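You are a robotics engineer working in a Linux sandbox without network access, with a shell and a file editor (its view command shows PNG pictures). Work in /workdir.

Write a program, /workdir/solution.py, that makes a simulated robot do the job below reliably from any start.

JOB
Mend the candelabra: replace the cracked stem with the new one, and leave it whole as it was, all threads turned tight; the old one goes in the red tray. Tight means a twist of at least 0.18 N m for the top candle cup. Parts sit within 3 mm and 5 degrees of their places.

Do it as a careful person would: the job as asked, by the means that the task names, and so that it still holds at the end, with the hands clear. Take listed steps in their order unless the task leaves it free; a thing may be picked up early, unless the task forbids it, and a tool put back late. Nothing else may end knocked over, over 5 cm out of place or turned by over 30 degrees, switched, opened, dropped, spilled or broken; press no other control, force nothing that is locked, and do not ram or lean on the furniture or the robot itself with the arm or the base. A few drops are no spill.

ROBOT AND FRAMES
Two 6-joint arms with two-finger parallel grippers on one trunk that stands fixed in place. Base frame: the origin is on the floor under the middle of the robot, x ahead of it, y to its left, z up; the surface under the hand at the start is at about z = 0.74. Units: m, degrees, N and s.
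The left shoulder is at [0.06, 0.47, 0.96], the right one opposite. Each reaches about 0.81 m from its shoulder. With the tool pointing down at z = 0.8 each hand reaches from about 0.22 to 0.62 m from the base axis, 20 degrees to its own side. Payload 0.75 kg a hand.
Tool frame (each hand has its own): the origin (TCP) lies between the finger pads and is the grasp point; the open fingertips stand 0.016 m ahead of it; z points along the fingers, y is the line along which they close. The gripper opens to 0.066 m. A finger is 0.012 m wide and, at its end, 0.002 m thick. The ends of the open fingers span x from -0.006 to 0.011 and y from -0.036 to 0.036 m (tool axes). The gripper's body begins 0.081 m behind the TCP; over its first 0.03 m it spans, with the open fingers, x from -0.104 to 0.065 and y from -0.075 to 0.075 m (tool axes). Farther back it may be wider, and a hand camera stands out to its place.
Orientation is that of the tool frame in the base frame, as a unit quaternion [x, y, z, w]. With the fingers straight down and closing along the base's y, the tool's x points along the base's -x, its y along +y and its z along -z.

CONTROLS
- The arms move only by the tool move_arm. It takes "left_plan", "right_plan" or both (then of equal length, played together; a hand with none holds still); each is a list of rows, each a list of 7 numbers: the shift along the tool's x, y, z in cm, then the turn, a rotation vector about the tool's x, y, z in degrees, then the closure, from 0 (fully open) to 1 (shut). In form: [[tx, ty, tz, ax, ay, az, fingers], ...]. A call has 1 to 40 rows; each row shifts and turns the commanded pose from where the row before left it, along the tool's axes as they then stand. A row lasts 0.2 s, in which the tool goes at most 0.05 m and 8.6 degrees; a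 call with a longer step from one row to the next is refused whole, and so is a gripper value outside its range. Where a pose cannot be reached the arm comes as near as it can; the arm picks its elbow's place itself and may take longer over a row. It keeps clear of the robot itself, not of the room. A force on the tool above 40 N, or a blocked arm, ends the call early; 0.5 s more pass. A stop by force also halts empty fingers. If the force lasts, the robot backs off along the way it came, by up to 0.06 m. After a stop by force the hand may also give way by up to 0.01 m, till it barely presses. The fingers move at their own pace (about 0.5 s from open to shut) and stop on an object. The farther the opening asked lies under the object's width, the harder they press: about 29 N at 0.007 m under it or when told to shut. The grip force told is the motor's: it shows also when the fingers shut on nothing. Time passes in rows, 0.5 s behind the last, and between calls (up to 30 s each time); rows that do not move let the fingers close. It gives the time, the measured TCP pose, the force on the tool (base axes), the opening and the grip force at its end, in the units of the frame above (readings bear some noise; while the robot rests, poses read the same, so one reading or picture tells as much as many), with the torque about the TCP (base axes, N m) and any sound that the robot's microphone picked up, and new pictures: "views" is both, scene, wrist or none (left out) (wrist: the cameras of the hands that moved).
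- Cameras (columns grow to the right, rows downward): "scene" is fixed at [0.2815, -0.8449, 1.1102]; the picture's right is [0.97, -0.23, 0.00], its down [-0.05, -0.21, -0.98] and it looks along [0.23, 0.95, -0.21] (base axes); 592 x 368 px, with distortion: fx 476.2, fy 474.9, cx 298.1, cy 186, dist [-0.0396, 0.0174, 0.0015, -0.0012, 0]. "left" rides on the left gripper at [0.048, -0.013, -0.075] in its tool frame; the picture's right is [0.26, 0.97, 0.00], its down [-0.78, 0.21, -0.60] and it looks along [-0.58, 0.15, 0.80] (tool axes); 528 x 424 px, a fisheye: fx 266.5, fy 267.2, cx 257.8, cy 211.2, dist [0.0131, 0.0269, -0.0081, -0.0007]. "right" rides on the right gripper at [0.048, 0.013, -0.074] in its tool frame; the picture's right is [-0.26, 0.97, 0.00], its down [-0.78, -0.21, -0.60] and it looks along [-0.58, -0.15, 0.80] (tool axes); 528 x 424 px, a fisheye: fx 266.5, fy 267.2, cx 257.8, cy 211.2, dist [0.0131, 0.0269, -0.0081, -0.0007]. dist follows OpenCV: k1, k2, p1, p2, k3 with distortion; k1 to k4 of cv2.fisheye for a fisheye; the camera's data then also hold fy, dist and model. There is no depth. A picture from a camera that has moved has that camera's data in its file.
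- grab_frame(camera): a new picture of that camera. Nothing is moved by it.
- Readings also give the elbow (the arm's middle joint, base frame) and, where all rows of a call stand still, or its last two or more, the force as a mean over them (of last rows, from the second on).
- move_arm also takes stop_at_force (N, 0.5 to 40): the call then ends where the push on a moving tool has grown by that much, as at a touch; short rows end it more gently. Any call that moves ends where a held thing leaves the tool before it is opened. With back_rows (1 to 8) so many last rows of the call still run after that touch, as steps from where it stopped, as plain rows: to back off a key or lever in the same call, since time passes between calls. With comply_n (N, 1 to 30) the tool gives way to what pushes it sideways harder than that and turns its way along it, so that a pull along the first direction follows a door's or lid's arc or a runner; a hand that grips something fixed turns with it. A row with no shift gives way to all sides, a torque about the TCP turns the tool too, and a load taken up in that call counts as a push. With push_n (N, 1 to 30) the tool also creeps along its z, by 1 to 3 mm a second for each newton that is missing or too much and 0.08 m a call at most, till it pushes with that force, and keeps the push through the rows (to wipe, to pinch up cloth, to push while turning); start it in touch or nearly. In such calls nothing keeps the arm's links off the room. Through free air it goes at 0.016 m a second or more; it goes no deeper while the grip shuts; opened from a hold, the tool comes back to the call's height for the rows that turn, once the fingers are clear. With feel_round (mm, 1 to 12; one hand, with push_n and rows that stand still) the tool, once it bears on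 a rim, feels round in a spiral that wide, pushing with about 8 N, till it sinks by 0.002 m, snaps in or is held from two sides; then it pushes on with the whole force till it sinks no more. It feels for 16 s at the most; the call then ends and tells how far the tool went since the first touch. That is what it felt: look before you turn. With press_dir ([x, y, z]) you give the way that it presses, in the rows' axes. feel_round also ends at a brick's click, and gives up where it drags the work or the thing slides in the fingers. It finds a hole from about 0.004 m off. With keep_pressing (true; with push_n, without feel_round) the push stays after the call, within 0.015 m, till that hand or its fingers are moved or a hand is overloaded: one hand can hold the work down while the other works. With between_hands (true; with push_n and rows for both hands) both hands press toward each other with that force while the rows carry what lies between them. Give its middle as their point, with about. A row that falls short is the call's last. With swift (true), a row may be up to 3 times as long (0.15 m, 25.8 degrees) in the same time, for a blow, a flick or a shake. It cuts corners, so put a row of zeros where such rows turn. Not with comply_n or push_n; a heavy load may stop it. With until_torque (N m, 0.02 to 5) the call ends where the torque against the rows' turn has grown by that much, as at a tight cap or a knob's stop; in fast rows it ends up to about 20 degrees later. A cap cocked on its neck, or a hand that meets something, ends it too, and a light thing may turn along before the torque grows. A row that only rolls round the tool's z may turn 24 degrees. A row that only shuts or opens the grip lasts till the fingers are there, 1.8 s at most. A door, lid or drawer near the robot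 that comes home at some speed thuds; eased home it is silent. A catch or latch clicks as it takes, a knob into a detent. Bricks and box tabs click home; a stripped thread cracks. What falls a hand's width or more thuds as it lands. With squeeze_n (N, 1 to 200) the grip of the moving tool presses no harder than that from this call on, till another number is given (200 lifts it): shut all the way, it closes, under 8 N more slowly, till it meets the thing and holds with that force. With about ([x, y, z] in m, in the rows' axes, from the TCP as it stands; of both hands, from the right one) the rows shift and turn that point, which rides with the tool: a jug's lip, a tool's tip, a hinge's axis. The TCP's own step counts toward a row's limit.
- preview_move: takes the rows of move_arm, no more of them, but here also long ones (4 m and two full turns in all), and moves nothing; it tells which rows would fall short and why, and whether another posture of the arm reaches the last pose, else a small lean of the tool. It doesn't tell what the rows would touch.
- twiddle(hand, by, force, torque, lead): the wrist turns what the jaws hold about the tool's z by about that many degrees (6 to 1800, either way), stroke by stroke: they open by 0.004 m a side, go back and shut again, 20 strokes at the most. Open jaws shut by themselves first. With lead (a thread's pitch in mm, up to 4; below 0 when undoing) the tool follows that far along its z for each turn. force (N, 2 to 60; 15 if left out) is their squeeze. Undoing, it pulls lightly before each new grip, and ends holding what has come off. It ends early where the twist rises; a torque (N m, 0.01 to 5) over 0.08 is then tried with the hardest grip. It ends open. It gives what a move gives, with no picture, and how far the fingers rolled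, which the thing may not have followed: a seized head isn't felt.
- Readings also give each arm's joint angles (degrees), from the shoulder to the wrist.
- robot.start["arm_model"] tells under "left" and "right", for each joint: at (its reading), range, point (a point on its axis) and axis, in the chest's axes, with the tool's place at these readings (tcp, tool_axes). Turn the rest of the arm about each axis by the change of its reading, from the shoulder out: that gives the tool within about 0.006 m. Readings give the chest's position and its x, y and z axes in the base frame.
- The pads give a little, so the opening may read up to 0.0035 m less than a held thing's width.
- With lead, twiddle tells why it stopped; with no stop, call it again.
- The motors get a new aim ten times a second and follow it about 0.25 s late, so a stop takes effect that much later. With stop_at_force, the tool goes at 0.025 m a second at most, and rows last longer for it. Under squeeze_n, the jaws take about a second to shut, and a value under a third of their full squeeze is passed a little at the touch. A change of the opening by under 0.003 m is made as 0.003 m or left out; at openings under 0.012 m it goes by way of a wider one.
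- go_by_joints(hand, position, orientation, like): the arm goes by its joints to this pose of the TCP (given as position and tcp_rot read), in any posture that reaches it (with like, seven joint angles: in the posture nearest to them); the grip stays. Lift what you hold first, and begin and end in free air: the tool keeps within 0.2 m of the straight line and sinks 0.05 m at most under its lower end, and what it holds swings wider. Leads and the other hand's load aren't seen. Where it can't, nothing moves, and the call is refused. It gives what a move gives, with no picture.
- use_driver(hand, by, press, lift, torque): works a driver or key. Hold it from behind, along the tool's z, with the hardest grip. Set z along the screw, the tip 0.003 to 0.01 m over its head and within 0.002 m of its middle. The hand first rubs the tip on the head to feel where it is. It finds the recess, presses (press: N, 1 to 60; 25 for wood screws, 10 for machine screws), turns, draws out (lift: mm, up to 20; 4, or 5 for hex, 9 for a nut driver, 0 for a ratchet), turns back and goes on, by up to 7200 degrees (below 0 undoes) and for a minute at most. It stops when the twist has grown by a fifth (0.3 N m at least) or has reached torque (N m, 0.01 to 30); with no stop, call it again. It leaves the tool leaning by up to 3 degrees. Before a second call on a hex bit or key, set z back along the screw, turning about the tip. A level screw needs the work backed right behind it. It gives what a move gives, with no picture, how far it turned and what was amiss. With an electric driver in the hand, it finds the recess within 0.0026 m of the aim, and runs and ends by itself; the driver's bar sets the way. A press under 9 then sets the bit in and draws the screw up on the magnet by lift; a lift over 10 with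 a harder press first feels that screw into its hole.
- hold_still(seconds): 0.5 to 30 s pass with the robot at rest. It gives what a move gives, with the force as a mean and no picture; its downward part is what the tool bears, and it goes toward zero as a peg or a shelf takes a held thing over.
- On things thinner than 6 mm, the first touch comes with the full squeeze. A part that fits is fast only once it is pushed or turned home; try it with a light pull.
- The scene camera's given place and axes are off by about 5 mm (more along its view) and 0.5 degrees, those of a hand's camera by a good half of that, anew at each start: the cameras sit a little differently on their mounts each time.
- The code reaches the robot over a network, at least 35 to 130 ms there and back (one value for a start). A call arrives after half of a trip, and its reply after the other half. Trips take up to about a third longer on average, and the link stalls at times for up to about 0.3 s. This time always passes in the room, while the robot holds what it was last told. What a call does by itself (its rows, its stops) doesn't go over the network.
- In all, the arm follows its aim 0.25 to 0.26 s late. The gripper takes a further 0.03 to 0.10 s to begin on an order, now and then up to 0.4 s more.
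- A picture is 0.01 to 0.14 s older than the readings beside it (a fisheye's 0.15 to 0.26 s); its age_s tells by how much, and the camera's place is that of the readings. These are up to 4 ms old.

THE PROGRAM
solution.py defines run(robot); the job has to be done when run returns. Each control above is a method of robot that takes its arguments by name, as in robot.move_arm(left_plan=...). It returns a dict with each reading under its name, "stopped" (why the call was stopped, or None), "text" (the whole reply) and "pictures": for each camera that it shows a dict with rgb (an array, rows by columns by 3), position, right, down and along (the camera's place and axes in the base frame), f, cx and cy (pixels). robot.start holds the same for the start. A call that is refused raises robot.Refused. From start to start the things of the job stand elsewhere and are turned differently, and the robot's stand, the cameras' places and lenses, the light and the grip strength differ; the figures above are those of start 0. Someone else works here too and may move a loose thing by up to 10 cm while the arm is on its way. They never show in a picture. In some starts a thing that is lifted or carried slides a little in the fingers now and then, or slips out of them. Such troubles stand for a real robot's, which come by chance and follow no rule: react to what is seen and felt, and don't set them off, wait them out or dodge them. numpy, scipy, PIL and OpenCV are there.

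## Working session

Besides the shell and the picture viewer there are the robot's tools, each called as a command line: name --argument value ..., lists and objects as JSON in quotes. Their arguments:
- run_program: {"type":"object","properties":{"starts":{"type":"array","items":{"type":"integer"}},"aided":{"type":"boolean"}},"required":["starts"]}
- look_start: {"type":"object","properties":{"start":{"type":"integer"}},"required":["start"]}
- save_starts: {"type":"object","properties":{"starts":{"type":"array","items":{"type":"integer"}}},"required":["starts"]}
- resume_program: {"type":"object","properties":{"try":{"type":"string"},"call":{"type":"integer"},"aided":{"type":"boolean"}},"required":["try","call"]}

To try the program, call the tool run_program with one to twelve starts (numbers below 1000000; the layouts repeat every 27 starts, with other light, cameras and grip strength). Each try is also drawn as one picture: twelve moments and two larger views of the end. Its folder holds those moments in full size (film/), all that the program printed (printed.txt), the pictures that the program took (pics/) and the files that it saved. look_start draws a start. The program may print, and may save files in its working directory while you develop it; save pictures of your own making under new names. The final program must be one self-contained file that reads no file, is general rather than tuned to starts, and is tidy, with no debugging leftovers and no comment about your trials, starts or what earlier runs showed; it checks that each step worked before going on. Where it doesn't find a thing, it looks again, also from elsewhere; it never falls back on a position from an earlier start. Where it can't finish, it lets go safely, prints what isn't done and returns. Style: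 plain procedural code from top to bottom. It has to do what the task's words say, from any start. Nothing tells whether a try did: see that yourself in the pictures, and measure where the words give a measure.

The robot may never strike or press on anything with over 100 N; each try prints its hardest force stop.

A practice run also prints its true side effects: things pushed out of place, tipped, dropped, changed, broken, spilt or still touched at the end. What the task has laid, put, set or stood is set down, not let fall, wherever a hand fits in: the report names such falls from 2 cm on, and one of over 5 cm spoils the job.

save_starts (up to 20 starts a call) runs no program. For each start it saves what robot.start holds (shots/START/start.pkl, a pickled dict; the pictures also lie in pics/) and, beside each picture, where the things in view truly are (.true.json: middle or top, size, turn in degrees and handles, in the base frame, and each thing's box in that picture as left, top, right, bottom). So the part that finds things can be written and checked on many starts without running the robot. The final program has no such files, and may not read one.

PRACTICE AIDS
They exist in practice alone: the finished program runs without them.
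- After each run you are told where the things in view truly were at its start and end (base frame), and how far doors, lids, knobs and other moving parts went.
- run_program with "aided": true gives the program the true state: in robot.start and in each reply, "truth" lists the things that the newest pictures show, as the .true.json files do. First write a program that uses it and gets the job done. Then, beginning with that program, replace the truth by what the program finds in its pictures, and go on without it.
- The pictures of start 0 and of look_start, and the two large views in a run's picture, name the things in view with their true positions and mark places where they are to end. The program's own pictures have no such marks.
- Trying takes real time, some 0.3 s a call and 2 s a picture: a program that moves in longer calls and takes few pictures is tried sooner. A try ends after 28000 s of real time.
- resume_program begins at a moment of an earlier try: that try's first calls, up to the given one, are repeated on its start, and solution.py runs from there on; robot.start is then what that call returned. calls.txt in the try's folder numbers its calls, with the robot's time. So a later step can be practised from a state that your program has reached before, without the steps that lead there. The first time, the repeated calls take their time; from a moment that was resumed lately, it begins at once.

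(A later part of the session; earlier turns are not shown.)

```bash
cd /workdir && cat src/d_handle.py | sed -n 250,467p
```

```text
    return arm


def free_spot(job, arm, near):
    """A spot near a place where there is room to put down the held part, within the left hand's reach."""
    part, hold, spots, balls = arm.held, arm.held.hold, [], []
    radius = norm((GRID - job.left.shoulder) * FLAT)
    usable = (job.room > 0.035) & (radius > 0.27) & (radius < 0.61) & (GRID[..., 0] > DECK_EDGE + 0.085)
    for spot in GRID[::3, ::3][usable[::3, ::3]]:
        rot = facing(arm, spot, carrying(part, hold.rot[:, 2]).pitch)
        pos = spot + depth_of(part.shape, rot @ hold.rot) * UP - rot @ hold.pos
        if in_reach(arm, pos, rot):
            discs = part_discs(part, spot + part.height * rot @ hold.rot[:, 2], rot @ hold.rot[:, 0])
            own = [(*at_height(middle, TABLE + size + 0.02), size + 0.02) for middle, size in discs]
            spots.append(spot)
            balls.append(np.vstack([own, hand_balls(arm, pos, rot, OPENING), hand_balls(arm, pos - 0.045 * rot[:, 2], rot, OPENING)]))
    if not spots:
        raise GiveUp("there is no room on the table")
    return spots[np.argmin(crowding(job, balls, part) + 0.03 * norm((np.array(spots) - near) * FLAT))]


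def relocate(job, part):
    """Bring a loose part to its place or, if that takes more than one grip, a step nearer to that."""
    upright = not toppled(part)
    arm = pick_up(job, part)
    if upright and arm is job.left:
        set_down(job, arm, part.place)
    else:
        set_down(job, arm, free_spot(job, arm, part.place))
        stand_back(arm)
        take_stock(job, part)


# ---------------------------------------------------------------- putting a part on the rod

def rod_tip(job, view, blockers):
    """Where a view shows the tip of the rod; the distance of so thin a thing is trusted only within limits."""
    fit = locate(view, stack(job), job.foot, span=14 * MM, rise=6 * MM, lean=1 * DEG, blockers=blockers)
    if fit.score < GOOD_FIT:
        raise Setback("the candelabra is not where it was")
    tip = fit.pos + ROD_HEIGHT * fit.rot[:, 2]
    ray = unit(tip - view.pos)
    farther = (tip - job.foot - ROD_HEIGHT * UP) @ ray
    return tip - (farther - np.clip(farther, -4 * MM, 4 * MM)) * ray


def watch(job):
    """Bring the right hand's camera level with the tip of the rod."""
    arm = job.right
    way = (job.foot - arm.shoulder) * FLAT
    go_to_lookout(arm, min(norm(way) - 0.135, 0.75), bearing(way) / DEG, 0.935, 25)


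def watched_offset(job):
    """From the held part's hole to the rod's tip, as the right camera sees it; and the direction across its view."""
    left, view = job.left, look(job.right)
    fingers, (pos, rot) = fingers_at(left.pos, left.rot, left.gap), held_pose(left)
    tip = rod_tip(job, view, fingers + placed(left.held.shape, pos, rot))
    shift = tip - job.foot - ROD_HEIGHT * UP
    fit = locate(view, left.held.shape, pos + shift, [rot], 8 * MM, 6 * MM, 1 * DEG, placed(fingers, shift))
    return tip - fit.pos, unit(np.cross(UP, tip - view.pos))


def onto_rod(job, depth):
    """Bring the hole of the held part over the tip of the rod and at least depth far down on it."""
    arm = job.left
    hover = 13 * MM if arm.held.shape is STEM else 40 * MM
    travel(arm, *carry_pose(arm, job.foot + (ROD_HEIGHT + hover) * UP))
    view = look(arm)
    seen, after = check_hold(job, arm, view), carrying(arm.held, arm.held.hold.rot[:, 2])
    if not seen or after.regrips or after.tilt > 3 * DEG:
        raise Setback("the %s does not sit right in the fingers" % arm.held.name)
    tip = rod_tip(job, view, placed(arm.held.shape, *held_pose(arm)))
    own_across = unit(np.cross(UP, tip - view.pos))
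    job.foot = tip - ROD_HEIGHT * UP
    watch(job)
    glide(arm, *carry_pose(arm, tip + 8 * MM * UP), step=0.01)
    for attempt in range(6):
        (offset, across), hole = watched_offset(job), held_pose(arm)[0]
        if attempt and offset[2] > depth:
            job.foot = tip - ROD_HEIGHT * UP
            return stand_back(job.right)
        tip = hole + np.linalg.solve([own_across, across, UP], [own_across @ (tip - hole), across @ offset, offset[2]])
        if attempt:
            nudge(arm, 5 * MM * UP)
        settle(arm, tip + 3 * MM * UP - arm.rot @ arm.held.hold.pos, 0.6 * MM)
        nudge(arm, tip - (depth + 3.5 * MM) * UP - held_pose(arm)[0], learn=False)
    raise Setback("the %s does not go on the rod" % arm.held.name)


def slide_on(job):
    """Thread the held part on the rod and leave it on its seat."""
    arm, part = job.left, job.left.held
    onto_rod(job, 3 * MM)
    part.pos = seat = job.foot + part.seat * UP
    lower_to(arm, seat, GENTLE)
    part.mounted = True
    let_go(arm)
    if not sight(job, look(arm), part, 12 * MM, 10 * DEG) or abs(part.pos[2] - seat[2]) > 8 * MM:
        raise Setback("the %s is not on its seat" % part.name)


# ---------------------------------------------------------------- the thread

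STROKE = 315 * DEG
PRESS = 13  # N
# Twists in N m as the wrist reads them; about a quarter of that is its own friction.
SNUG, FIRM, TIGHT = 0.13, 0.27, 0.34


def roll_to(arm, angle, **options):
    """Turn the wrist alone."""
    turn = np.eye(6)[5] * (angle - arm.posture[5])
    count = int(abs(turn[5]) / (23 * DEG)) + 1
    arm.posture = arm.posture + turn
    return send(arm, [arm.aim + turn * (k + 1) / count for k in range(count)], **options)


def grip_cup(job, roll, squeeze=200):
    roll_to(job.left, roll)
    centre_on(job, job.left, job.cup, 3.5 * MM)
    close_on(job.left, job.cup, squeeze)


def stroke(job, way, count, **options):
    """Turn the cup through one stroke of the wrist. Returns whether a torque limit among the options ended it.

    The grip is so light that the candelabra is not rocked, and gets firmer once count strokes should have done.
    """
    grip_cup(job, -way * STROKE / 2, 5 if count < 9 else 8)
    return roll_to(job.left, way * STROKE / 2, **options)


def wrench(job, way, enough):
    """Turn the cup a little with the hardest grip, pressing the foot on the table. Returns the twists on the way."""
    arm = job.left
    grip_cup(job, -way * 28 * DEG)
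    pressing = np.outer([0.4, 0.8, 1], give(arm, -PRESS))
    send(arm, arm.aim + pressing)
    twists = [0.0]
    for angle in range(-24, 33, 4):
        roll_to(arm, way * angle * DEG)
        twists.append(-way * arm.torque @ arm.rot[:, 2])
        if np.mean(twists[-2:]) > enough:
            break
    roll_to(arm, arm.posture[5] - way * twists[-1] / STIFFNESS[5])
    send(arm, arm.aim - pressing)
    open_on(arm)
    return np.convolve(twists, [0.5, 0.5], "valid")


def comes_up(arm):
    """Try with a light pull whether the held cup is off its thread."""
    start, height = posture_now(arm), arm.pos[2]
    path = np.linspace(start, start + give(arm, 7), 4)
    follow(arm, path, learn=False)
    if arm.pos[2] > height + 2.5 * MM:
        return True
    follow(arm, path[::-1], learn=False)
    return False


def loosen(job, cup):
    """Undo the cup as far as its thread surely still holds it."""
    reach_for(job, job.left, cup, PLUMB)
    if not job.strokes and not any(wrench(job, -1, np.inf)[-1] < SNUG for _ in range(3)):
        raise Setback("the candle cup does not come loose")
    while job.strokes < 6:
        job.strokes += 1
        stroke(job, -1, job.strokes)
        open_on(job.left)
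    roll_to(job.left, 0)


def unscrew(job):
    """Turn the loosened cup until it comes off, and lift it."""
    arm = job.left
    reach_for(job, arm, job.cup, PLUMB)
    for _ in range(5):
        job.strokes += 1
        stroke(job, -1, job.strokes)
        close_on(arm, job.cup)
        if comes_up(arm):
            job.cup.mounted = False
            glide(arm, *lifted_pose(arm, OFF_ROD + 10 * MM), GENTLE)
            return roll_to(arm, 0)
        open_on(arm)
    raise Setback("the candle cup does not come off")


def start_thread(job):
    """Put the held cup on the rod and turn it until the thread has taken it."""
    arm = job.left
    for _ in range(3):
        onto_rod(job, 1.2 * MM)
        swivel(arm, -55 * DEG, 1 * MM)
        if not comes_up(arm):
            job.cup.mounted = True
            return let_go(arm)
    raise Setback("the thread does not take the candle cup")


def screw_home(job):
    """Run the cup down its thread and turn it tight."""
    arm, cup = job.left, job.cup
    reach_for(job, arm, cup, PLUMB)
    twist = 0.0
    for count in range(1, 15):
        if twist < SNUG:
            seated = stroke(job, 1, count, until_torque=0.07)
            open_on(arm)
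            if not seated and count < 7:
                continue
        before, twist = twist, wrench(job, 1, TIGHT).max()
        if twist > TIGHT or min(before, twist) > FIRM:
            print("The candle cup is tight: the wrist read %.2f N m." % twist)
            return
    raise Setback("the candle cup does not get tight")
```

```bash
cd /workdir && cat src/e_job.py
```

```text
# ---------------------------------------------------------------- the job

def clear_the_way(job):
    """Bring the stem whose turn it is to the relay, and each other part that lies awkwardly to a better place."""
    for _ in range(12):
        plan_places(job)
        astray = [part for part in loose_parts(job) if part.astray]
        if not astray:
            return
        relocate(job, astray[-1])
    raise GiveUp("the parts cannot be laid out on the table")


def prepare(job, part):
    survey(job)
    plan_places(job)


def put_aside(job, part):
    arm = job.left
    take_stock(job)
    if not part.mounted:
        if middle_of(part)[2] > TABLE + 60 * MM:  # it has fallen and is caught in the candelabra
            relocate(job, part)
        return
    if part is job.branches:
        reach_for(job, arm, part, PLUMB)
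        turn_on_rod(job, part, bearing(job.foot - arm.shoulder))
    if part is job.cup:
        unscrew(job)
    else:
        take(job, arm, part, part.pitch)
    set_down(job, arm, part.place)


def discard(job, stem):
    """Hand the cracked stem over to the right hand by way of the table, and stand it in the tray."""
    arm = job.right
    take_stock(job)
    clear_the_way(job)
    if discarded(job):
        return
    if stem.mounted:
        take(job, job.left, stem, stem.pitch)
        set_down(job, job.left, job.relay)
    stand_back(job.left)
    take(job, arm, stem, SLANTED)
    floor = job.tray.pos + 4 * MM * UP
    travel(arm, *carry_pose(arm, floor + 70 * MM * UP))
    held = placed(STEM, *held_pose(arm))
    if locate(look(arm), TRAY, job.tray.pos, [job.tray.rot], 12 * MM, 6 * MM, blockers=held).score < 0.7:
        raise Setback("the tray is not where it was")
    set_down(job, arm, floor)
    if not sight(job, look(arm), stem, 12 * MM, 0):
        raise Setback("the %s is not in the tray" % stem.name)
    stand_back(arm)


def turn_back(job, part):
    """Turn a part that is not round back to how it faced at first."""
    def askew():
        return abs(wrapped(part.faced - bearing(part.rot[:, 0]), part.period)) > 2 * DEG
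    if askew():
        reach_for(job, job.left, part, PLUMB)
    for _ in range(3):
        if askew():
            turn_on_rod(job, part, part.faced)
            centre_on(job, job.left, part, 3 * MM)


def mount(job, part):
    if part is job.new:
        take_stock(job)
    if not part.mounted:
        clear_the_way(job)
        take(job, job.left, part, part.pitch)
        if part is job.cup:
            start_thread(job)
        else:
            slide_on(job)
    if part.period:
        turn_back(job, part)


def tighten(job, cup):
    mount(job, cup)
    screw_home(job)


def inspect(job, part):
    """Look with the right hand's camera whether every part is on its seat."""
    views = [overview(job)] + close_ups(job.right, job.foot)
    stand_back(job.right)
    whole = [locate(view, stack(job), job.foot, turns(job.branches, 30 * DEG), 14 * MM, 6 * MM, 1 * DEG) for view in views]
    for part in job.parts[1:]:
        scores = [locate(view, part.shape, fit.pos + part.seat * fit.rot[:, 2], [fit.rot @ part.rot], 2 * MM, 2 * MM,
                         blockers=placed(stack(job, part), fit.pos, fit.rot)).score for view, fit in zip(views, whole)]
        if max(scores) < GOOD_FIT:
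            raise GiveUp("the %s is not seen on its seat" % part.name)


def free_hands(job):
    """Put down what is held, open the fingers and take both hands away."""
    for arm in sorted((job.right, job.left), key=lambda arm: bool(arm.held)):
        if arm.held and not arm.held.mounted:
            if norm((held_pose(arm)[0] - job.foot) * FLAT) < 30 * MM:
                glide(arm, *lifted_pose(arm, OFF_ROD + 30 * MM), GENTLE)
            set_down(job, arm, free_spot(job, arm, arm.pos))
        arm.held = None
        set_gap(arm, OPENING)
        stand_back(arm)


def persist(job, step, part):
    """Do a step; after a setback, free the hands, find out how things stand, and try again."""
    job.touched = part
    for attempt in range(8):
        try:
            if attempt:
                free_hands(job)
            if attempt and job.relay is not None:
                take_stock(job, job.touched)
            return step(job, part)
        except Setback as setback:
            print("Setback: %s." % setback)
    raise GiveUp("there were too many setbacks")


def run(robot):
    job = new_job(robot)
    above_stem = [job.collar, job.branches, job.ball, job.pan, job.cup]
    steps = [("find the %s", prepare, job.new), ("loosen the %s", loosen, job.cup)]
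    steps += [("take off the %s", put_aside, part) for part in reversed(above_stem)]
    steps += [("put the %s in the tray", discard, job.old)]
    steps += [("put on the %s", mount, part) for part in [job.new] + above_stem]
    steps += [("tighten the %s", tighten, job.cup), ("check all parts up to the %s", inspect, job.cup)]
    try:
        while steps:
            persist(job, *steps[0][1:])
            steps.pop(0)
        print("The candelabra is mended.")
    except (GiveUp, robot.Refused) as trouble:
        print("Stopped: %s. Not done: %s." % (trouble, ", ".join(words % part.name for words, _, part in steps)))
        for _ in range(3):
            try:
                return free_hands(job)
            except (GiveUp, Setback, robot.Refused) as trouble:
                print("While letting go: %s." % trouble)
```

```bash
cd /workdir && rm -rf dev/src_v8 && cp -r src dev/src_v8 && cat src/*.py > solution.py && python3 -c "import solution; print('ok')" && grep -n -i -E "truth|open\(|pickle|debug|trial|start [0-9]|TODO|sleep|imwrite|save" solution.py; python3 -m pyflakes solution.py 2>&1 | head; md5sum solution.py; sed -n 1,60p solution.py; df -h /workdir | tail -1
```

```text
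ok
631:        return max([(*best_shift(view, shape, pos, rot, span, rise, blockers), rot) for rot in rots], key=lambda trial: trial[0])[1:]
801:    def trials(place, span, step):
806:    def polished(trial):
807:        rot = trial.rot
810:            for view, pos in zip(views, trial.places):
816:    fit = trials(place, 20 * MM, 30)[0]
818:        fit = best_fit(map(polished, trials(at_height(fit.pos, place[2]), 8 * MM, 18)[:5]))
python3.13: No module named pyflakes
26e93c6bbb84275328ad4a4e7154eacf  solution.py
from contextlib import suppress
from itertools import product
from types import SimpleNamespace as Record

import cv2
import numpy as np
from scipy.ndimage import distance_transform_edt
from scipy.optimize import least_squares
from scipy.spatial import ConvexHull
from scipy.spatial.transform import Rotation


class GiveUp(Exception):
    """The job cannot be finished."""


class Setback(Exception):
    """A step went wrong and may be tried again."""


class FellShort(Setback):
    """An arm could not take a pose on its way."""


# ---------------------------------------------------------------- geometry

UP = np.array([0.0, 0.0, 1.0])
FLAT = np.array([1.0, 1.0, 0.0])
UPRIGHT = np.eye(3)
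MM = 0.001
DEG = np.pi / 180


def norm(v):
    return np.linalg.norm(v, axis=-1)


def unit(v):
    return v / (norm(v)[..., None] + 1e-12)


def rot_x(a):
    return np.array([[1, 0, 0], [0, np.cos(a), -np.sin(a)], [0, np.sin(a), np.cos(a)]])


def rot_y(a):
    return np.array([[np.cos(a), 0, np.sin(a)], [0, 1, 0], [-np.sin(a), 0, np.cos(a)]])


def rot_z(a):
    return np.array([[np.cos(a), -np.sin(a), 0], [np.sin(a), np.cos(a), 0], [0, 0, 1]])


def turned(vector):
    return Rotation.from_rotvec(vector).as_matrix()


def turn_of(rot):
    return Rotation.from_matrix(rot).as_rotvec()

/dev/vda        252G   13G   69G  16% /
```

```bash
cd /workdir && md5sum solution.py && cat src/*.py | md5sum && ls runs | tail -3 && python3 - <<'E'
import ast,re
src=open('solution.py').read()
t=ast.parse(src)
names=[]
for n in t.body:
    if isinstance(n,(ast.FunctionDef,ast.ClassDef)): names.append(n.name)
    elif isinstance(n,ast.Assign):
        for x in n.targets:
            names+= [y.id for y in ast.walk(x) if isinstance(y,ast.Name)]
    elif isinstance(n,(ast.Import,ast.ImportFrom)):
        names+=[a.asname or a.name for a in n.names]
used=[x.id for x in ast.walk(t) if isinstance(x,ast.Name) and isinstance(x.ctx,ast.Load)]
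print('unused',[n for n in names if n not in used])
print('dups',[n for n in set(names) if names.count(n)>1])
print('maxlen',max(map(len,src.splitlines())))
E
```

```text
26e93c6bbb84275328ad4a4e7154eacf  solution.py
26e93c6bbb84275328ad4a4e7154eacf  -
038_start177
038_start180
038_start184
unused ['run']
dups []
maxlen 139
```

run_program --starts '[200,201,202,203,204,205,206,207,208,209]' --aided false

```text
start 200: the program ran to its end; ended at 978 s after 526 calls; force stops 0; side effects: none; picture: runs/039_start200/film.png
truly, at the start (base frame, m): candelabra foot middle [0.398, 0.098, 0.833], turned -41.0 degrees; new stem middle [0.466, 0.265, 0.773], turned -113.0 degrees; brass collar middle [0.398, 0.098, 0.84], turned -41.0 degrees; brass arm piece middle [0.398, 0.098, 0.87], turned -41.0 degrees; white china ball middle [0.398, 0.098, 0.887], turned -41.0 degrees; brass drip pan middle [0.398, 0.098, 0.909], turned -41.0 degrees; top candle cup middle [0.398, 0.098, 0.933], turned -41.0 degrees; cracked stem middle [0.398, 0.098, 0.8], turned -41.0 degrees; scrap tray top [0.496, -0.159, 0.744], turned -94.0 degrees; cedar ring middle [0.335, 0.505, 0.79], turned -81.0 degrees; red tray middle [0.496, -0.159, 0.754], turned -94.0 degrees; folded orange t-shirt middle [0.336, 0.51, 0.771], turned -89.0 degrees; folded red t-shirt middle [0.335, 0.502, 0.75], turned -91.0 degrees; blue shorts middle [0.571, 0.48, 0.775], its own corners (two of the hem, then the upper outer ends) [[0.522, 0.496, 0.745], [0.564, 0.38, 0.745], [0.605, 0.428, 0.745], [0.602, 0.473, 0.745]], the middle of its top edge [0.665, 0.509, 0.749], 26% lying open
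truly, at the end (base frame, m): candelabra foot middle [0.401, 0.099, 0.833], turned -42.0 degrees; new stem middle [0.401, 0.099, 0.8], turned -129.0 degrees; brass collar middle [0.401, 0.099, 0.84], turned -35.0 degrees; brass arm piece middle [0.402, 0.099, 0.87], turned -41.0 degrees; white china ball middle [0.402, 0.099, 0.887], turned -41.0 degrees; brass drip pan middle [0.402, 0.099, 0.909], turned -41.0 degrees; top candle cup middle [0.401, 0.099, 0.933], turned 175.0 degrees; cracked stem middle [0.5, -0.158, 0.776], turned -72.0 degrees; scrap tray top [0.496, -0.159, 0.744], turned -94.0 degrees; brush middle [0.37, -0.435, 0.784], turned -88.0 degrees; folded grey shorts middle [0.336, -0.432, 0.763], turned -89.0 degrees; cedar block middle [0.295, -0.435, 0.779], turned -73.0 degrees; green t-shirt middle [0.57, -0.401, 0.776], its own corners (two of the hem, then the upper outer ends) [[0.491, -0.405, 0.745], [0.563, -0.397, 0.745], [0.619, -0.499, 0.745], [0.515, -0.324, 0.745]], the middle of its top edge [0.654, -0.424, 0.749], 21% lying open; red tray middle [0.496, -0.159, 0.754], turned -94.0 degrees; folded black shorts middle [0.323, -0.442, 0.747], turned -91.0 degrees; white tray middle [0.567, -0.41, 0.765], turned -90.0 degrees
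Setback: the collar slipped out.
The candle cup is tight: the wrist read 0.35 N m.
The candelabra is mended.

start 201: the program ran to its end; ended at 1074 s after 565 calls; force stops 0; side effects: none; picture: runs/039_start201/film.png
truly, at the start (base frame, m): candelabra foot middle [0.364, 0.082, 0.833], turned 41.0 degrees; new stem middle [0.51, 0.34, 0.773], turned -100.0 degrees; brass collar middle [0.364, 0.082, 0.84], turned 41.0 degrees; brass arm piece middle [0.364, 0.082, 0.87], turned 41.0 degrees; white china ball middle [0.364, 0.082, 0.887], turned 41.0 degrees; brass drip pan middle [0.364, 0.082, 0.909], turned 41.0 degrees; top candle cup middle [0.364, 0.082, 0.933], turned 41.0 degrees; cracked stem middle [0.364, 0.082, 0.8], turned 41.0 degrees; scrap tray top [0.464, -0.084, 0.744], turned -94.0 degrees; red tray middle [0.464, -0.084, 0.754], turned -94.0 degrees; cedar block middle [0.295, -0.335, 0.779], turned -73.0 degrees; brush middle [0.37, -0.335, 0.784], turned -88.0 degrees; folded grey shorts middle [0.336, -0.332, 0.763], turned -89.0 degrees; folded black shorts middle [0.323, -0.342, 0.747], turned -91.0 degrees
truly, at the end (base frame, m): candelabra foot middle [0.362, 0.084, 0.833], turned 37.0 degrees; new stem middle [0.362, 0.084, 0.8], turned -140.0 degrees; brass collar middle [0.362, 0.084, 0.84], turned 42.0 degrees; brass arm piece middle [0.361, 0.084, 0.87], turned 38.0 degrees; white china ball middle [0.361, 0.085, 0.887], turned 39.0 degrees; brass drip pan middle [0.361, 0.085, 0.909], turned 39.0 degrees; top candle cup middle [0.362, 0.084, 0.933], turned -130.0 degrees; cracked stem middle [0.465, -0.081, 0.776], turned 26.0 degrees; scrap tray top [0.464, -0.083, 0.744], turned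 -94.0 degrees; brush middle [0.37, -0.335, 0.784], turned -88.0 degrees; folded grey shorts middle [0.336, -0.332, 0.763], turned -89.0 degrees; green t-shirt middle [0.57, -0.301, 0.776], its own corners (two of the hem, then the upper outer ends) [[0.491, -0.305, 0.745], [0.563, -0.297, 0.745], [0.619, -0.399, 0.745], [0.515, -0.224, 0.745]], the middle of its top edge [0.654, -0.324, 0.749], 21% lying open; folded black shorts middle [0.323, -0.342, 0.747], turned -91.0 degrees; white tray middle [0.567, -0.31, 0.765], turned -90.0 degrees; red tray middle [0.464, -0.083, 0.754], turned -94.0 degrees; cedar ring middle [0.335, 0.605, 0.79], turned -81.0 degrees
Setback: the cracked stem slipped out.
Setback: the collar slipped out.
The candle cup is tight: the wrist read 0.38 N m.
The candelabra is mended.

start 202: the program ran to its end; ended at 920 s after 503 calls; force stops 0; side effects: none; picture: runs/039_start202/film.png
truly, at the start (base frame, m): candelabra foot middle [0.378, -0.008, 0.833], turned -71.0 degrees; new stem middle [0.482, 0.282, 0.773], turned -86.0 degrees; brass collar middle [0.378, -0.008, 0.84], turned -71.0 degrees; brass arm piece middle [0.378, -0.008, 0.87], turned -71.0 degrees; white china ball middle [0.378, -0.008, 0.887], turned -71.0 degrees; brass drip pan middle [0.378, -0.008, 0.909], turned -71.0 degrees; top candle cup middle [0.378, -0.008, 0.933], turned -71.0 degrees; cracked stem middle [0.378, -0.008, 0.8], turned -71.0 degrees; scrap tray top [0.478, -0.161, 0.744], turned -89.0 degrees; red tray middle [0.478, -0.161, 0.754], turned -89.0 degrees; brush middle [0.37, -0.435, 0.784], turned -88.0 degrees; cedar block middle [0.295, -0.435, 0.779], turned -73.0 degrees; folded grey shorts middle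 [0.336, -0.432, 0.763], turned -89.0 degrees; folded black shorts middle [0.323, -0.442, 0.747], turned -91.0 degrees
truly, at the end (base frame, m): candelabra foot middle [0.374, -0.008, 0.833], turned -71.0 degrees; new stem middle [0.374, -0.009, 0.8], turned -167.0 degrees; brass collar middle [0.374, -0.008, 0.84], turned -71.0 degrees; brass arm piece middle [0.374, -0.008, 0.87], turned -70.0 degrees; white china ball middle [0.374, -0.008, 0.887], turned -71.0 degrees; brass drip pan middle [0.374, -0.008, 0.909], turned -72.0 degrees; top candle cup middle [0.374, -0.008, 0.933], turned 12.0 degrees; cracked stem middle [0.481, -0.157, 0.776], turned -90.0 degrees; scrap tray top [0.478, -0.161, 0.744], turned -89.0 degrees; brush middle [0.37, -0.435, 0.784], turned -88.0 degrees; folded grey shorts middle [0.336, -0.432, 0.763], turned -89.0 degrees; red tray middle [0.478, -0.161, 0.754], turned -89.0 degrees; cedar block middle [0.295, -0.435, 0.779], turned -73.0 degrees; green t-shirt middle [0.57, -0.401, 0.776], its own corners (two of the hem, then the upper outer ends) [[0.491, -0.405, 0.745], [0.563, -0.397, 0.745], [0.619, -0.499, 0.745], [0.515, -0.324, 0.745]], the middle of its top edge [0.654, -0.424, 0.749], 21% lying open; folded black shorts middle [0.323, -0.442, 0.747], turned -91.0 degrees; white tray middle [0.567, -0.41, 0.765], turned -90.0 degrees
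The candle cup is tight: the wrist read 0.35 N m.
The candelabra is mended.

start 203: the program ran to its end; ended at 956 s after 494 calls; force stops 0; side effects: none; picture: runs/039_start203/film.png
truly, at the start (base frame, m): candelabra foot middle [0.336, 0.081, 0.833], turned -13.0 degrees; new stem middle [0.477, 0.269, 0.773], turned -110.0 degrees; brass collar middle [0.336, 0.081, 0.84], turned -13.0 degrees; brass arm piece middle [0.336, 0.081, 0.87], turned -13.0 degrees; white china ball middle [0.336, 0.081, 0.887], turned -13.0 degrees; brass drip pan middle [0.336, 0.081, 0.909], turned -13.0 degrees; top candle cup middle [0.336, 0.081, 0.933], turned -13.0 degrees; cracked stem middle [0.336, 0.081, 0.8], turned -13.0 degrees; scrap tray top [0.51, -0.119, 0.744], turned -85.0 degrees; red tray middle [0.51, -0.119, 0.754], turned -85.0 degrees; cedar block middle [0.295, -0.385, 0.779], turned -73.0 degrees; brush middle [0.37, -0.385, 0.784], turned -88.0 degrees; folded grey shorts middle [0.336, -0.382, 0.763], turned -89.0 degrees
truly, at the end (base frame, m): candelabra foot middle [0.337, 0.081, 0.833], turned -14.0 degrees; new stem middle [0.337, 0.08, 0.8], turned -133.0 degrees; brass collar middle [0.337, 0.08, 0.84], turned -14.0 degrees; brass arm piece middle [0.337, 0.08, 0.87], turned -14.0 degrees; white china ball middle [0.337, 0.08, 0.887], turned -11.0 degrees; brass drip pan middle [0.337, 0.08, 0.909], turned -13.0 degrees; top candle cup middle [0.337, 0.081, 0.933], turned 173.0 degrees; cracked stem middle [0.517, -0.112, 0.776], turned -10.0 degrees; scrap tray top [0.51, -0.119, 0.744], turned -85.0 degrees; brush middle [0.37, -0.385, 0.784], turned -88.0 degrees; folded grey shorts middle [0.336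, -0.382, 0.763], turned -89.0 degrees; cedar block middle [0.295, -0.385, 0.779], turned -73.0 degrees; green t-shirt middle [0.57, -0.351, 0.776], its own corners (two of the hem, then the upper outer ends) [[0.491, -0.355, 0.745], [0.563, -0.347, 0.745], [0.619, -0.449, 0.745], [0.515, -0.274, 0.745]], the middle of its top edge [0.654, -0.374, 0.749], 21% lying open; folded black shorts middle [0.323, -0.392, 0.747], turned -91.0 degrees; white tray middle [0.567, -0.36, 0.765], turned -90.0 degrees; red tray middle [0.51, -0.119, 0.754], turned -85.0 degrees
The candle cup is tight: the wrist read 0.35 N m.
The candelabra is mended.

start 204: the program ran to its end; ended at 966 s after 533 calls; force stops 8, the hardest at 56 N; side effects: candle pan is still touched; candle cup is still touched; picture: runs/039_start204/film.png
truly, at the start (base frame, m): candelabra foot middle [0.446, 0.056, 0.833], turned -50.0 degrees; new stem middle [0.473, 0.295, 0.773], turned -109.0 degrees; brass collar middle [0.446, 0.056, 0.84], turned -50.0 degrees; brass arm piece middle [0.446, 0.056, 0.87], turned -50.0 degrees; white china ball middle [0.446, 0.056, 0.887], turned -50.0 degrees; brass drip pan middle [0.446, 0.056, 0.909], turned -50.0 degrees; top candle cup middle [0.446, 0.056, 0.933], turned -50.0 degrees; cracked stem middle [0.446, 0.056, 0.8], turned -50.0 degrees; scrap tray top [0.517, -0.123, 0.744], turned -81.0 degrees; cedar block middle [0.295, -0.385, 0.779], turned -73.0 degrees; brush middle [0.37, -0.385, 0.784], turned -88.0 degrees; folded grey shorts middle [0.336, -0.382, 0.763], turned -89.0 degrees; red tray middle [0.517, -0.123, 0.754], turned -81.0 degrees; folded black shorts middle [0.323, -0.392, 0.747], turned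 -91.0 degrees
truly, at the end (base frame, m): candelabra foot middle [0.527, 0.179, 0.848], turned 20.0 degrees; new stem middle [0.511, 0.189, 0.822], turned -85.0 degrees; brass arm piece middle [0.547, 0.167, 0.877], turned 22.0 degrees; white china ball middle [0.556, 0.161, 0.89], turned 20.0 degrees; brass drip pan middle [0.568, 0.154, 0.909], turned 27.0 degrees; top candle cup middle [0.583, 0.144, 0.933], turned -112.0 degrees; cracked stem middle [0.519, -0.121, 0.776], turned -82.0 degrees; scrap tray top [0.517, -0.123, 0.744], turned -81.0 degrees; box leaflet middle [0.779, 0.345, 0.873], turned -90.0 degrees; brush middle [0.37, -0.385, 0.784], turned -88.0 degrees; red tray middle [0.517, -0.123, 0.754], turned -81.0 degrees; folded grey shorts middle [0.336, -0.382, 0.763], turned -89.0 degrees; green t-shirt middle [0.57, -0.351, 0.776], its own corners (two of the hem, then the upper outer ends) [[0.491, -0.355, 0.745], [0.563, -0.347, 0.745], [0.619, -0.449, 0.745], [0.515, -0.274, 0.745]], the middle of its top edge [0.654, -0.374, 0.749], 21% lying open; folded black shorts middle [0.323, -0.392, 0.747], turned -91.0 degrees; white tray middle [0.567, -0.36, 0.765], turned -90.0 degrees; candelabra leaflet middle [0.779, -0.175, 0.873], turned -90.0 degrees
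Setback: the fingers did not close on the drip pan.
Setback: the left arm was stopped in row 11 (left hand): the arm was blocked; the commanded pose is now the measured one.
Setback: the candle cup slid in the fingers.
Setback: the left arm was stopped in row 11 (left hand): the force on the tool passed its limit at 45 N (the readings are from after the stop); the commanded pose is now the measured one.
Setback: the left arm was stopped in row 5 (left hand): the force on the tool passed its limit at 40 N (the readings are from after the stop); the commanded pose is now the measured one.
Setback: the left arm was stopped in row 8 (left hand): the force on the tool passed its limit at 40 N (the readings are from after the stop); the commanded pose is now the measured one.
Setback: the left arm was stopped in row 7 (left hand): the arm was blocked (hand on something outside); the commanded pose is now the measured one.
Setback: the left arm was stopped in row 13 (left hand): the force on the tool passed its limit at 45 N (the readings are from after the stop); the commanded pose is now the measured one.
Setback: the left arm was stopped in row 6 (left hand): the force on the tool passed its limit at 42 N (the readings are from after the stop); the commanded pose is now the measured one.
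Stopped: there were too many setbacks. Not done: put on the candle cup, tighten the candle cup, check all parts up to the candle cup.
While letting go: the candle cup slid in the fingers.
While letting go: the left arm was stopped in row 6 (left hand): the force on the tool passed its limit at 56 N (the readings are from after the stop); the commanded pose is now the measured one.
While letting go: the left arm was stopped in row 6 (left hand): the arm was blocked (hand on something outside); the commanded pose is now the measured one.

start 205: the program ran to its end; ended at 945 s after 489 calls; force stops 0; side effects: none; picture: runs/039_start205/film.png
truly, at the start (base frame, m): candelabra foot middle [0.366, 0.132, 0.833], turned -54.0 degrees; new stem middle [0.516, 0.44, 0.773], turned -92.0 degrees; brass collar middle [0.366, 0.132, 0.84], turned -54.0 degrees; brass arm piece middle [0.366, 0.132, 0.87], turned -54.0 degrees; white china ball middle [0.366, 0.132, 0.887], turned -54.0 degrees; brass drip pan middle [0.366, 0.132, 0.909], turned -54.0 degrees; top candle cup middle [0.366, 0.132, 0.933], turned -54.0 degrees; cracked stem middle [0.366, 0.132, 0.8], turned -54.0 degrees; scrap tray top [0.484, -0.035, 0.744], turned -93.0 degrees; cedar block middle [0.295, -0.285, 0.779], turned -73.0 degrees; brush middle [0.37, -0.285, 0.784], turned -88.0 degrees; red tray middle [0.484, -0.035, 0.754], turned -93.0 degrees; folded grey shorts middle [0.336, -0.282, 0.763], turned -89.0 degrees; folded black shorts middle [0.323, -0.292, 0.747], turned -91.0 degrees
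truly, at the end (base frame, m): candelabra foot middle [0.368, 0.131, 0.833], turned -55.0 degrees; new stem middle [0.368, 0.13, 0.8], turned -171.0 degrees; brass collar middle [0.368, 0.131, 0.84], turned -63.0 degrees; brass arm piece middle [0.368, 0.13, 0.87], turned -54.0 degrees; white china ball middle [0.369, 0.131, 0.887], turned -54.0 degrees; brass drip pan middle [0.368, 0.131, 0.909], turned -54.0 degrees; top candle cup middle [0.368, 0.131, 0.933], turned 177.0 degrees; cracked stem middle [0.487, -0.032, 0.776], turned -74.0 degrees; scrap tray top [0.484, -0.035, 0.744], turned -93.0 degrees; brush middle [0.37, -0.285, 0.784], turned -88.0 degrees; cedar block middle [0.295, -0.285, 0.779], turned -73.0 degrees; folded grey shorts middle [0.336, -0.282, 0.763], turned -89.0 degrees; folded black shorts middle [0.323, -0.292, 0.747], turned -91.0 degrees; green t-shirt middle [0.57, -0.251, 0.776], its own corners (two of the hem, then the upper outer ends) [[0.491, -0.255, 0.745], [0.563, -0.247, 0.745], [0.619, -0.349, 0.745], [0.515, -0.174, 0.745]], the middle of its top edge [0.654, -0.274, 0.749], 21% lying open; white tray middle [0.567, -0.26, 0.765], turned -90.0 degrees; red tray middle [0.484, -0.035, 0.754], turned -93.0 degrees
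The candle cup is tight: the wrist read 0.36 N m.
The candelabra is mended.

start 206: the program ran to its end; ended at 880 s after 473 calls; force stops 0; side effects: none; picture: runs/039_start206/film.png
truly, at the start (base frame, m): candelabra foot middle [0.375, 0.349, 0.833], turned 20.0 degrees; new stem middle [0.526, 0.379, 0.773], turned -99.0 degrees; brass collar middle [0.375, 0.349, 0.84], turned 20.0 degrees; brass arm piece middle [0.375, 0.349, 0.87], turned 20.0 degrees; white china ball middle [0.375, 0.349, 0.887], turned 20.0 degrees; brass drip pan middle [0.375, 0.349, 0.909], turned 20.0 degrees; top candle cup middle [0.375, 0.349, 0.933], turned 20.0 degrees; cracked stem middle [0.375, 0.349, 0.8], turned 20.0 degrees; scrap tray top [0.556, 0.003, 0.744], turned -65.0 degrees; brush middle [0.42, -0.285, 0.784], turned -88.0 degrees; cedar block middle [0.345, -0.285, 0.779], turned -73.0 degrees; folded grey shorts middle [0.386, -0.282, 0.763], turned -89.0 degrees; folded black shorts middle [0.373, -0.292, 0.747], turned -91.0 degrees; green t-shirt middle [0.62, -0.251, 0.776], its own corners (two of the hem, then the upper outer ends) [[0.541, -0.255, 0.745], [0.613, -0.247, 0.745], [0.669, -0.349, 0.745], [0.565, -0.174, 0.745]], the middle of its top edge [0.704, -0.274, 0.749], 21% lying open; white tray middle [0.617, -0.26, 0.765], turned -90.0 degrees
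truly, at the end (base frame, m): candelabra foot middle [0.374, 0.349, 0.833], turned 18.0 degrees; new stem middle [0.375, 0.348, 0.8], turned -104.0 degrees; brass collar middle [0.375, 0.349, 0.84], turned 21.0 degrees; brass arm piece middle [0.375, 0.348, 0.87], turned 19.0 degrees; white china ball middle [0.375, 0.349, 0.887], turned 20.0 degrees; brass drip pan middle [0.375, 0.348, 0.909], turned 20.0 degrees; top candle cup middle [0.374, 0.349, 0.933], turned -120.0 degrees; cracked stem middle [0.561, 0.005, 0.776], turned -24.0 degrees; scrap tray top [0.556, 0.003, 0.744], turned -65.0 degrees; brush middle [0.42, -0.285, 0.784], turned -88.0 degrees; cedar block middle [0.345, -0.285, 0.779], turned -73.0 degrees; folded grey shorts middle [0.386, -0.282, 0.763], turned -89.0 degrees; folded black shorts middle [0.373, -0.292, 0.747], turned -91.0 degrees; green t-shirt middle [0.62, -0.251, 0.776], its own corners (two of the hem, then the upper outer ends) [[0.541, -0.255, 0.745], [0.613, -0.247, 0.745], [0.669, -0.349, 0.745], [0.565, -0.174, 0.745]], the middle of its top edge [0.704, -0.274, 0.749], 21% lying open; white tray middle [0.617, -0.26, 0.765], turned -90.0 degrees; red tray middle [0.556, 0.003, 0.754], turned -65.0 degrees
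The candle cup is tight: the wrist read 0.35 N m.
The candelabra is mended.

start 207: the program ran to its end; ended at 1032 s after 547 calls; force stops 0; side effects: none; picture: runs/039_start207/film.png
truly, at the start (base frame, m): candelabra foot middle [0.458, 0.089, 0.833], turned 4.0 degrees; new stem middle [0.447, 0.295, 0.773], turned -61.0 degrees; brass collar middle [0.458, 0.089, 0.84], turned 4.0 degrees; brass arm piece middle [0.458, 0.089, 0.87], turned 4.0 degrees; white china ball middle [0.458, 0.089, 0.887], turned 4.0 degrees; brass drip pan middle [0.458, 0.089, 0.909], turned 4.0 degrees; top candle cup middle [0.458, 0.089, 0.933], turned 4.0 degrees; cracked stem middle [0.458, 0.089, 0.8], turned 4.0 degrees; scrap tray top [0.43, -0.106, 0.744], turned -116.0 degrees; red tray middle [0.43, -0.106, 0.754], turned -116.0 degrees; cedar block middle [0.295, -0.385, 0.779], turned -73.0 degrees; brush middle [0.37, -0.385, 0.784], turned -88.0 degrees; folded grey shorts middle [0.336, -0.382, 0.763], turned -89.0 degrees
truly, at the end (base frame, m): candelabra foot middle [0.46, 0.09, 0.833], turned 1.0 degrees; new stem middle [0.461, 0.089, 0.8], turned -48.0 degrees; brass collar middle [0.46, 0.089, 0.84], turned -1.0 degrees; brass arm piece middle [0.46, 0.089, 0.87], turned 2.0 degrees; white china ball middle [0.46, 0.09, 0.887], turned 1.0 degrees; brass drip pan middle [0.46, 0.09, 0.909], turned 1.0 degrees; top candle cup middle [0.46, 0.09, 0.933], turned -7.0 degrees; cracked stem middle [0.431, -0.107, 0.776], turned -27.0 degrees; scrap tray top [0.43, -0.106, 0.744], turned -116.0 degrees; brush middle [0.37, -0.385, 0.784], turned -88.0 degrees; folded grey shorts middle [0.336, -0.382, 0.763], turned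 -89.0 degrees; green t-shirt middle [0.57, -0.351, 0.776], its own corners (two of the hem, then the upper outer ends) [[0.491, -0.355, 0.745], [0.563, -0.347, 0.745], [0.619, -0.449, 0.745], [0.515, -0.274, 0.745]], the middle of its top edge [0.654, -0.374, 0.749], 21% lying open; folded black shorts middle [0.323, -0.392, 0.747], turned -91.0 degrees; white tray middle [0.567, -0.36, 0.765], turned -90.0 degrees; red tray middle [0.43, -0.106, 0.754], turned -116.0 degrees; cedar ring middle [0.335, 0.555, 0.79], turned -81.0 degrees
Setback: the new stem is not where it was.
The candle cup is tight: the wrist read 0.38 N m.
The candelabra is mended.

start 208: the program ran to its end; ended at 985 s after 508 calls; force stops 0; side effects: none; picture: runs/039_start208/film.png
truly, at the start (base frame, m): candelabra foot middle [0.482, 0.105, 0.833], turned 12.0 degrees; new stem middle [0.512, 0.32, 0.773], turned -77.0 degrees; brass collar middle [0.482, 0.105, 0.84], turned 12.0 degrees; brass arm piece middle [0.482, 0.105, 0.87], turned 12.0 degrees; white china ball middle [0.482, 0.105, 0.887], turned 12.0 degrees; brass drip pan middle [0.482, 0.105, 0.909], turned 12.0 degrees; top candle cup middle [0.482, 0.105, 0.933], turned 12.0 degrees; cracked stem middle [0.482, 0.105, 0.8], turned 12.0 degrees; scrap tray top [0.456, -0.059, 0.744], turned -89.0 degrees; red tray middle [0.456, -0.059, 0.754], turned -89.0 degrees; cedar block middle [0.295, -0.335, 0.779], turned -73.0 degrees; brush middle [0.37, -0.335, 0.784], turned -88.0 degrees; folded grey shorts middle [0.336, -0.332, 0.763], turned -89.0 degrees; folded black shorts middle [0.323, -0.342, 0.747], turned -91.0 degrees
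truly, at the end (base frame, m): candelabra foot middle [0.48, 0.105, 0.833], turned 7.0 degrees; new stem middle [0.48, 0.104, 0.8], turned -111.0 degrees; brass collar middle [0.481, 0.105, 0.84], turned 5.0 degrees; brass arm piece middle [0.481, 0.105, 0.87], turned 7.0 degrees; white china ball middle [0.481, 0.105, 0.887], turned 7.0 degrees; brass drip pan middle [0.481, 0.105, 0.909], turned 5.0 degrees; top candle cup middle [0.48, 0.105, 0.933], turned -149.0 degrees; cracked stem middle [0.46, -0.055, 0.776], turned -15.0 degrees; scrap tray top [0.456, -0.059, 0.744], turned -89.0 degrees; brush middle [0.37, -0.335, 0.784], turned -88.0 degrees; cedar block middle [0.295, -0.335, 0.779], turned -73.0 degrees; folded grey shorts middle [0.336, -0.332, 0.763], turned -89.0 degrees; green t-shirt middle [0.57, -0.301, 0.776], its own corners (two of the hem, then the upper outer ends) [[0.491, -0.305, 0.745], [0.563, -0.297, 0.745], [0.619, -0.399, 0.745], [0.515, -0.224, 0.745]], the middle of its top edge [0.654, -0.324, 0.749], 21% lying open; folded black shorts middle [0.323, -0.342, 0.747], turned -91.0 degrees; white tray middle [0.567, -0.31, 0.765], turned -90.0 degrees; red tray middle [0.456, -0.059, 0.754], turned -89.0 degrees
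The candle cup is tight: the wrist read 0.35 N m.
The candelabra is mended.

start 209: the program ran to its end; ended at 1431 s after 671 calls; force stops 0; side effects: none; picture: runs/039_start209/film.png
truly, at the start (base frame, m): candelabra foot middle [0.36, 0.086, 0.833], turned 51.0 degrees; new stem middle [0.49, 0.271, 0.773], turned -56.0 degrees; brass collar middle [0.36, 0.086, 0.84], turned 51.0 degrees; brass arm piece middle [0.36, 0.086, 0.87], turned 51.0 degrees; white china ball middle [0.36, 0.086, 0.887], turned 51.0 degrees; brass drip pan middle [0.36, 0.086, 0.909], turned 51.0 degrees; top candle cup middle [0.36, 0.086, 0.933], turned 51.0 degrees; cracked stem middle [0.36, 0.086, 0.8], turned 51.0 degrees; scrap tray top [0.429, -0.16, 0.744], turned -122.0 degrees; red tray middle [0.429, -0.16, 0.754], turned -122.0 degrees
truly, at the end (base frame, m): candelabra foot middle [0.358, 0.086, 0.833], turned 46.0 degrees; new stem middle [0.357, 0.085, 0.8], turned -133.0 degrees; brass collar middle [0.358, 0.086, 0.84], turned 48.0 degrees; brass arm piece middle [0.357, 0.086, 0.87], turned -133.0 degrees; white china ball middle [0.357, 0.086, 0.887], turned 47.0 degrees; brass drip pan middle [0.358, 0.085, 0.909], turned 47.0 degrees; top candle cup middle [0.358, 0.086, 0.933], turned -137.0 degrees; cracked stem middle [0.453, -0.183, 0.776], turned 22.0 degrees; scrap tray top [0.447, -0.186, 0.744], turned -133.0 degrees; brush middle [0.37, -0.435, 0.784], turned -88.0 degrees; red tray middle [0.447, -0.186, 0.754], turned -133.0 degrees; folded grey shorts middle [0.336, -0.432, 0.763], turned -89.0 degrees; green t-shirt middle [0.57, -0.401, 0.776], its own corners (two of the hem, then the upper outer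 ends) [[0.491, -0.405, 0.745], [0.563, -0.397, 0.745], [0.619, -0.499, 0.745], [0.515, -0.324, 0.745]], the middle of its top edge [0.654, -0.424, 0.749], 21% lying open; folded black shorts middle [0.323, -0.442, 0.747], turned -91.0 degrees; white tray middle [0.567, -0.41, 0.765], turned -90.0 degrees; cedar ring middle [0.335, 0.505, 0.79], turned -81.0 degrees
Setback: the arm piece slipped out.
Setback: the new stem is not between the fingers.
Setback: the drip pan slipped out.
The candle cup is tight: the wrist read 0.39 N m.
The candelabra is mended.
```

View /workdir/runs/039_start204/film.png

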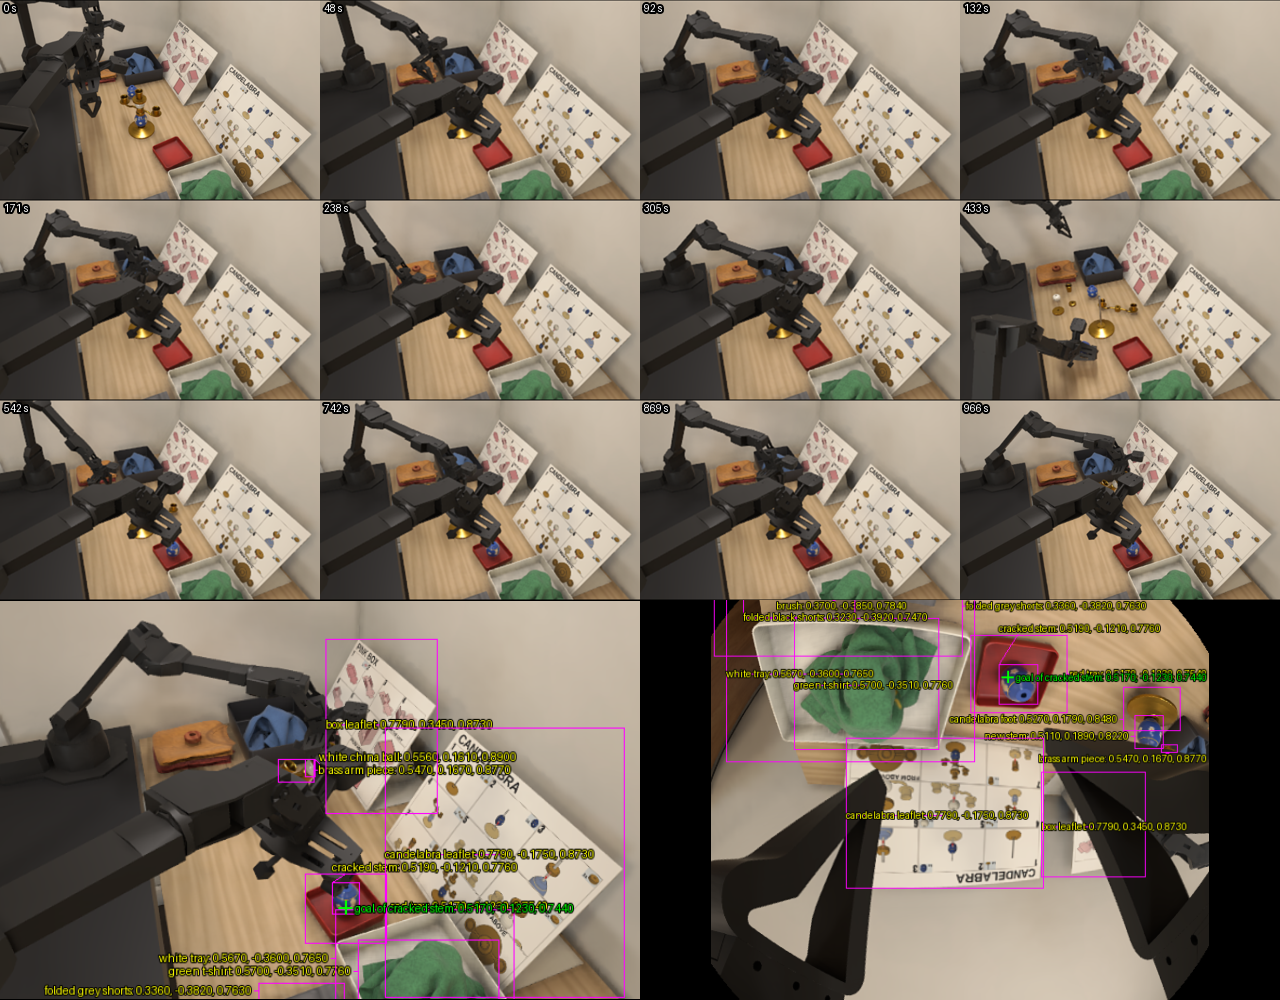

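```bash
cd /workdir && ls runs/039_start204 && ls runs/039_start204/pics | wc -l && sed -n '330,440p' runs/039_start204/calls.txt | cut -c1-150
```

```text
calls.txt
film
film.png
pics
printed.txt
solution.py
236
330 634.5 s grab_frame
331 638.1 s move_arm
332 638.2 s grab_frame
333 645.7 s move_arm
334 647.6 s move_arm
335 647.7 s grab_frame
336 650.6 s move_arm
337 656.6 s move_arm
338 656.6 s grab_frame
339 659.1 s move_arm
340 661.9 s move_arm
341 662.0 s grab_frame
342 663.5 s move_arm
343 664.7 s move_arm
344 666.2 s move_arm
345 669.0 s move_arm
346 674.0 s move_arm
347 674.0 s grab_frame
348 678.5 s move_arm
349 680.2 s move_arm
350 680.3 s grab_frame
351 681.7 s move_arm
352 682.9 s move_arm
353 684.0 s move_arm
354 685.2 s move_arm
355 686.3 s move_arm
356 686.4 s grab_frame
357 689.0 s move_arm
358 693.0 s move_arm
359 695.1 s move_arm
360 696.5 s move_arm
361 697.4 s move_arm
362 699.2 s move_arm
363 699.2 s grab_frame
364 704.1 s move_arm
365 704.2 s grab_frame
366 706.1 s move_arm
367 708.9 s move_arm
368 708.9 s grab_frame
369 710.5 s move_arm
370 712.0 s move_arm
371 714.7 s move_arm
372 719.1 s move_arm
373 719.2 s grab_frame
374 723.9 s move_arm
375 725.7 s move_arm
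376 725.7 s grab_frame
377 727.1 s move_arm
378 728.3 s move_arm
379 729.5 s move_arm
380 730.6 s move_arm
381 731.8 s move_arm
382 732.9 s move_arm
383 733.0 s grab_frame
384 734.8 s move_arm
385 738.8 s move_arm
386 739.9 s move_arm
387 742.1 s move_arm
388 743.1 s move_arm
389 744.8 s move_arm
390 744.9 s grab_frame
391 747.0 s move_arm
392 747.0 s grab_frame
393 748.9 s move_arm
394 750.8 s move_arm
395 750.9 s grab_frame
396 752.8 s move_arm
397 753.9 s move_arm
398 755.1 s move_arm
399 756.5 s move_arm
400 757.9 s move_arm
401 758.9 s move_arm
402 758.9 s grab_frame
403 760.6 s move_arm
404 761.7 s move_arm
405 762.9 s move_arm
406 764.2 s move_arm
407 764.9 s move_arm
408 766.1 s move_arm
409 767.2 s move_arm
410 768.6 s move_arm
411 772.0 s move_arm
412 774.5 s move_arm
413 774.6 s grab_frame
414 776.6 s move_arm
415 776.6 s grab_frame
416 779.2 s move_arm
417 779.2 s grab_frame
418 781.2 s move_arm
419 781.3 s grab_frame
420 783.7 s move_arm
421 783.8 s grab_frame
422 786.3 s move_arm
423 786.4 s grab_frame
424 789.0 s move_arm
425 789.0 s grab_frame
426 791.2 s move_arm
427 791.2 s grab_frame
428 795.4 s move_arm
429 795.4 s grab_frame
430 799.6 s move_arm
431 799.7 s grab_frame
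432 809.1 s move_arm
433 809.2 s grab_frame
434 810.9 s move_arm
435 812.9 s move_arm
436 812.9 s grab_frame
437 814.5 s move_arm
438 815.6 s move_arm
439 816.8 s move_arm
440 818.3 s move_arm
```

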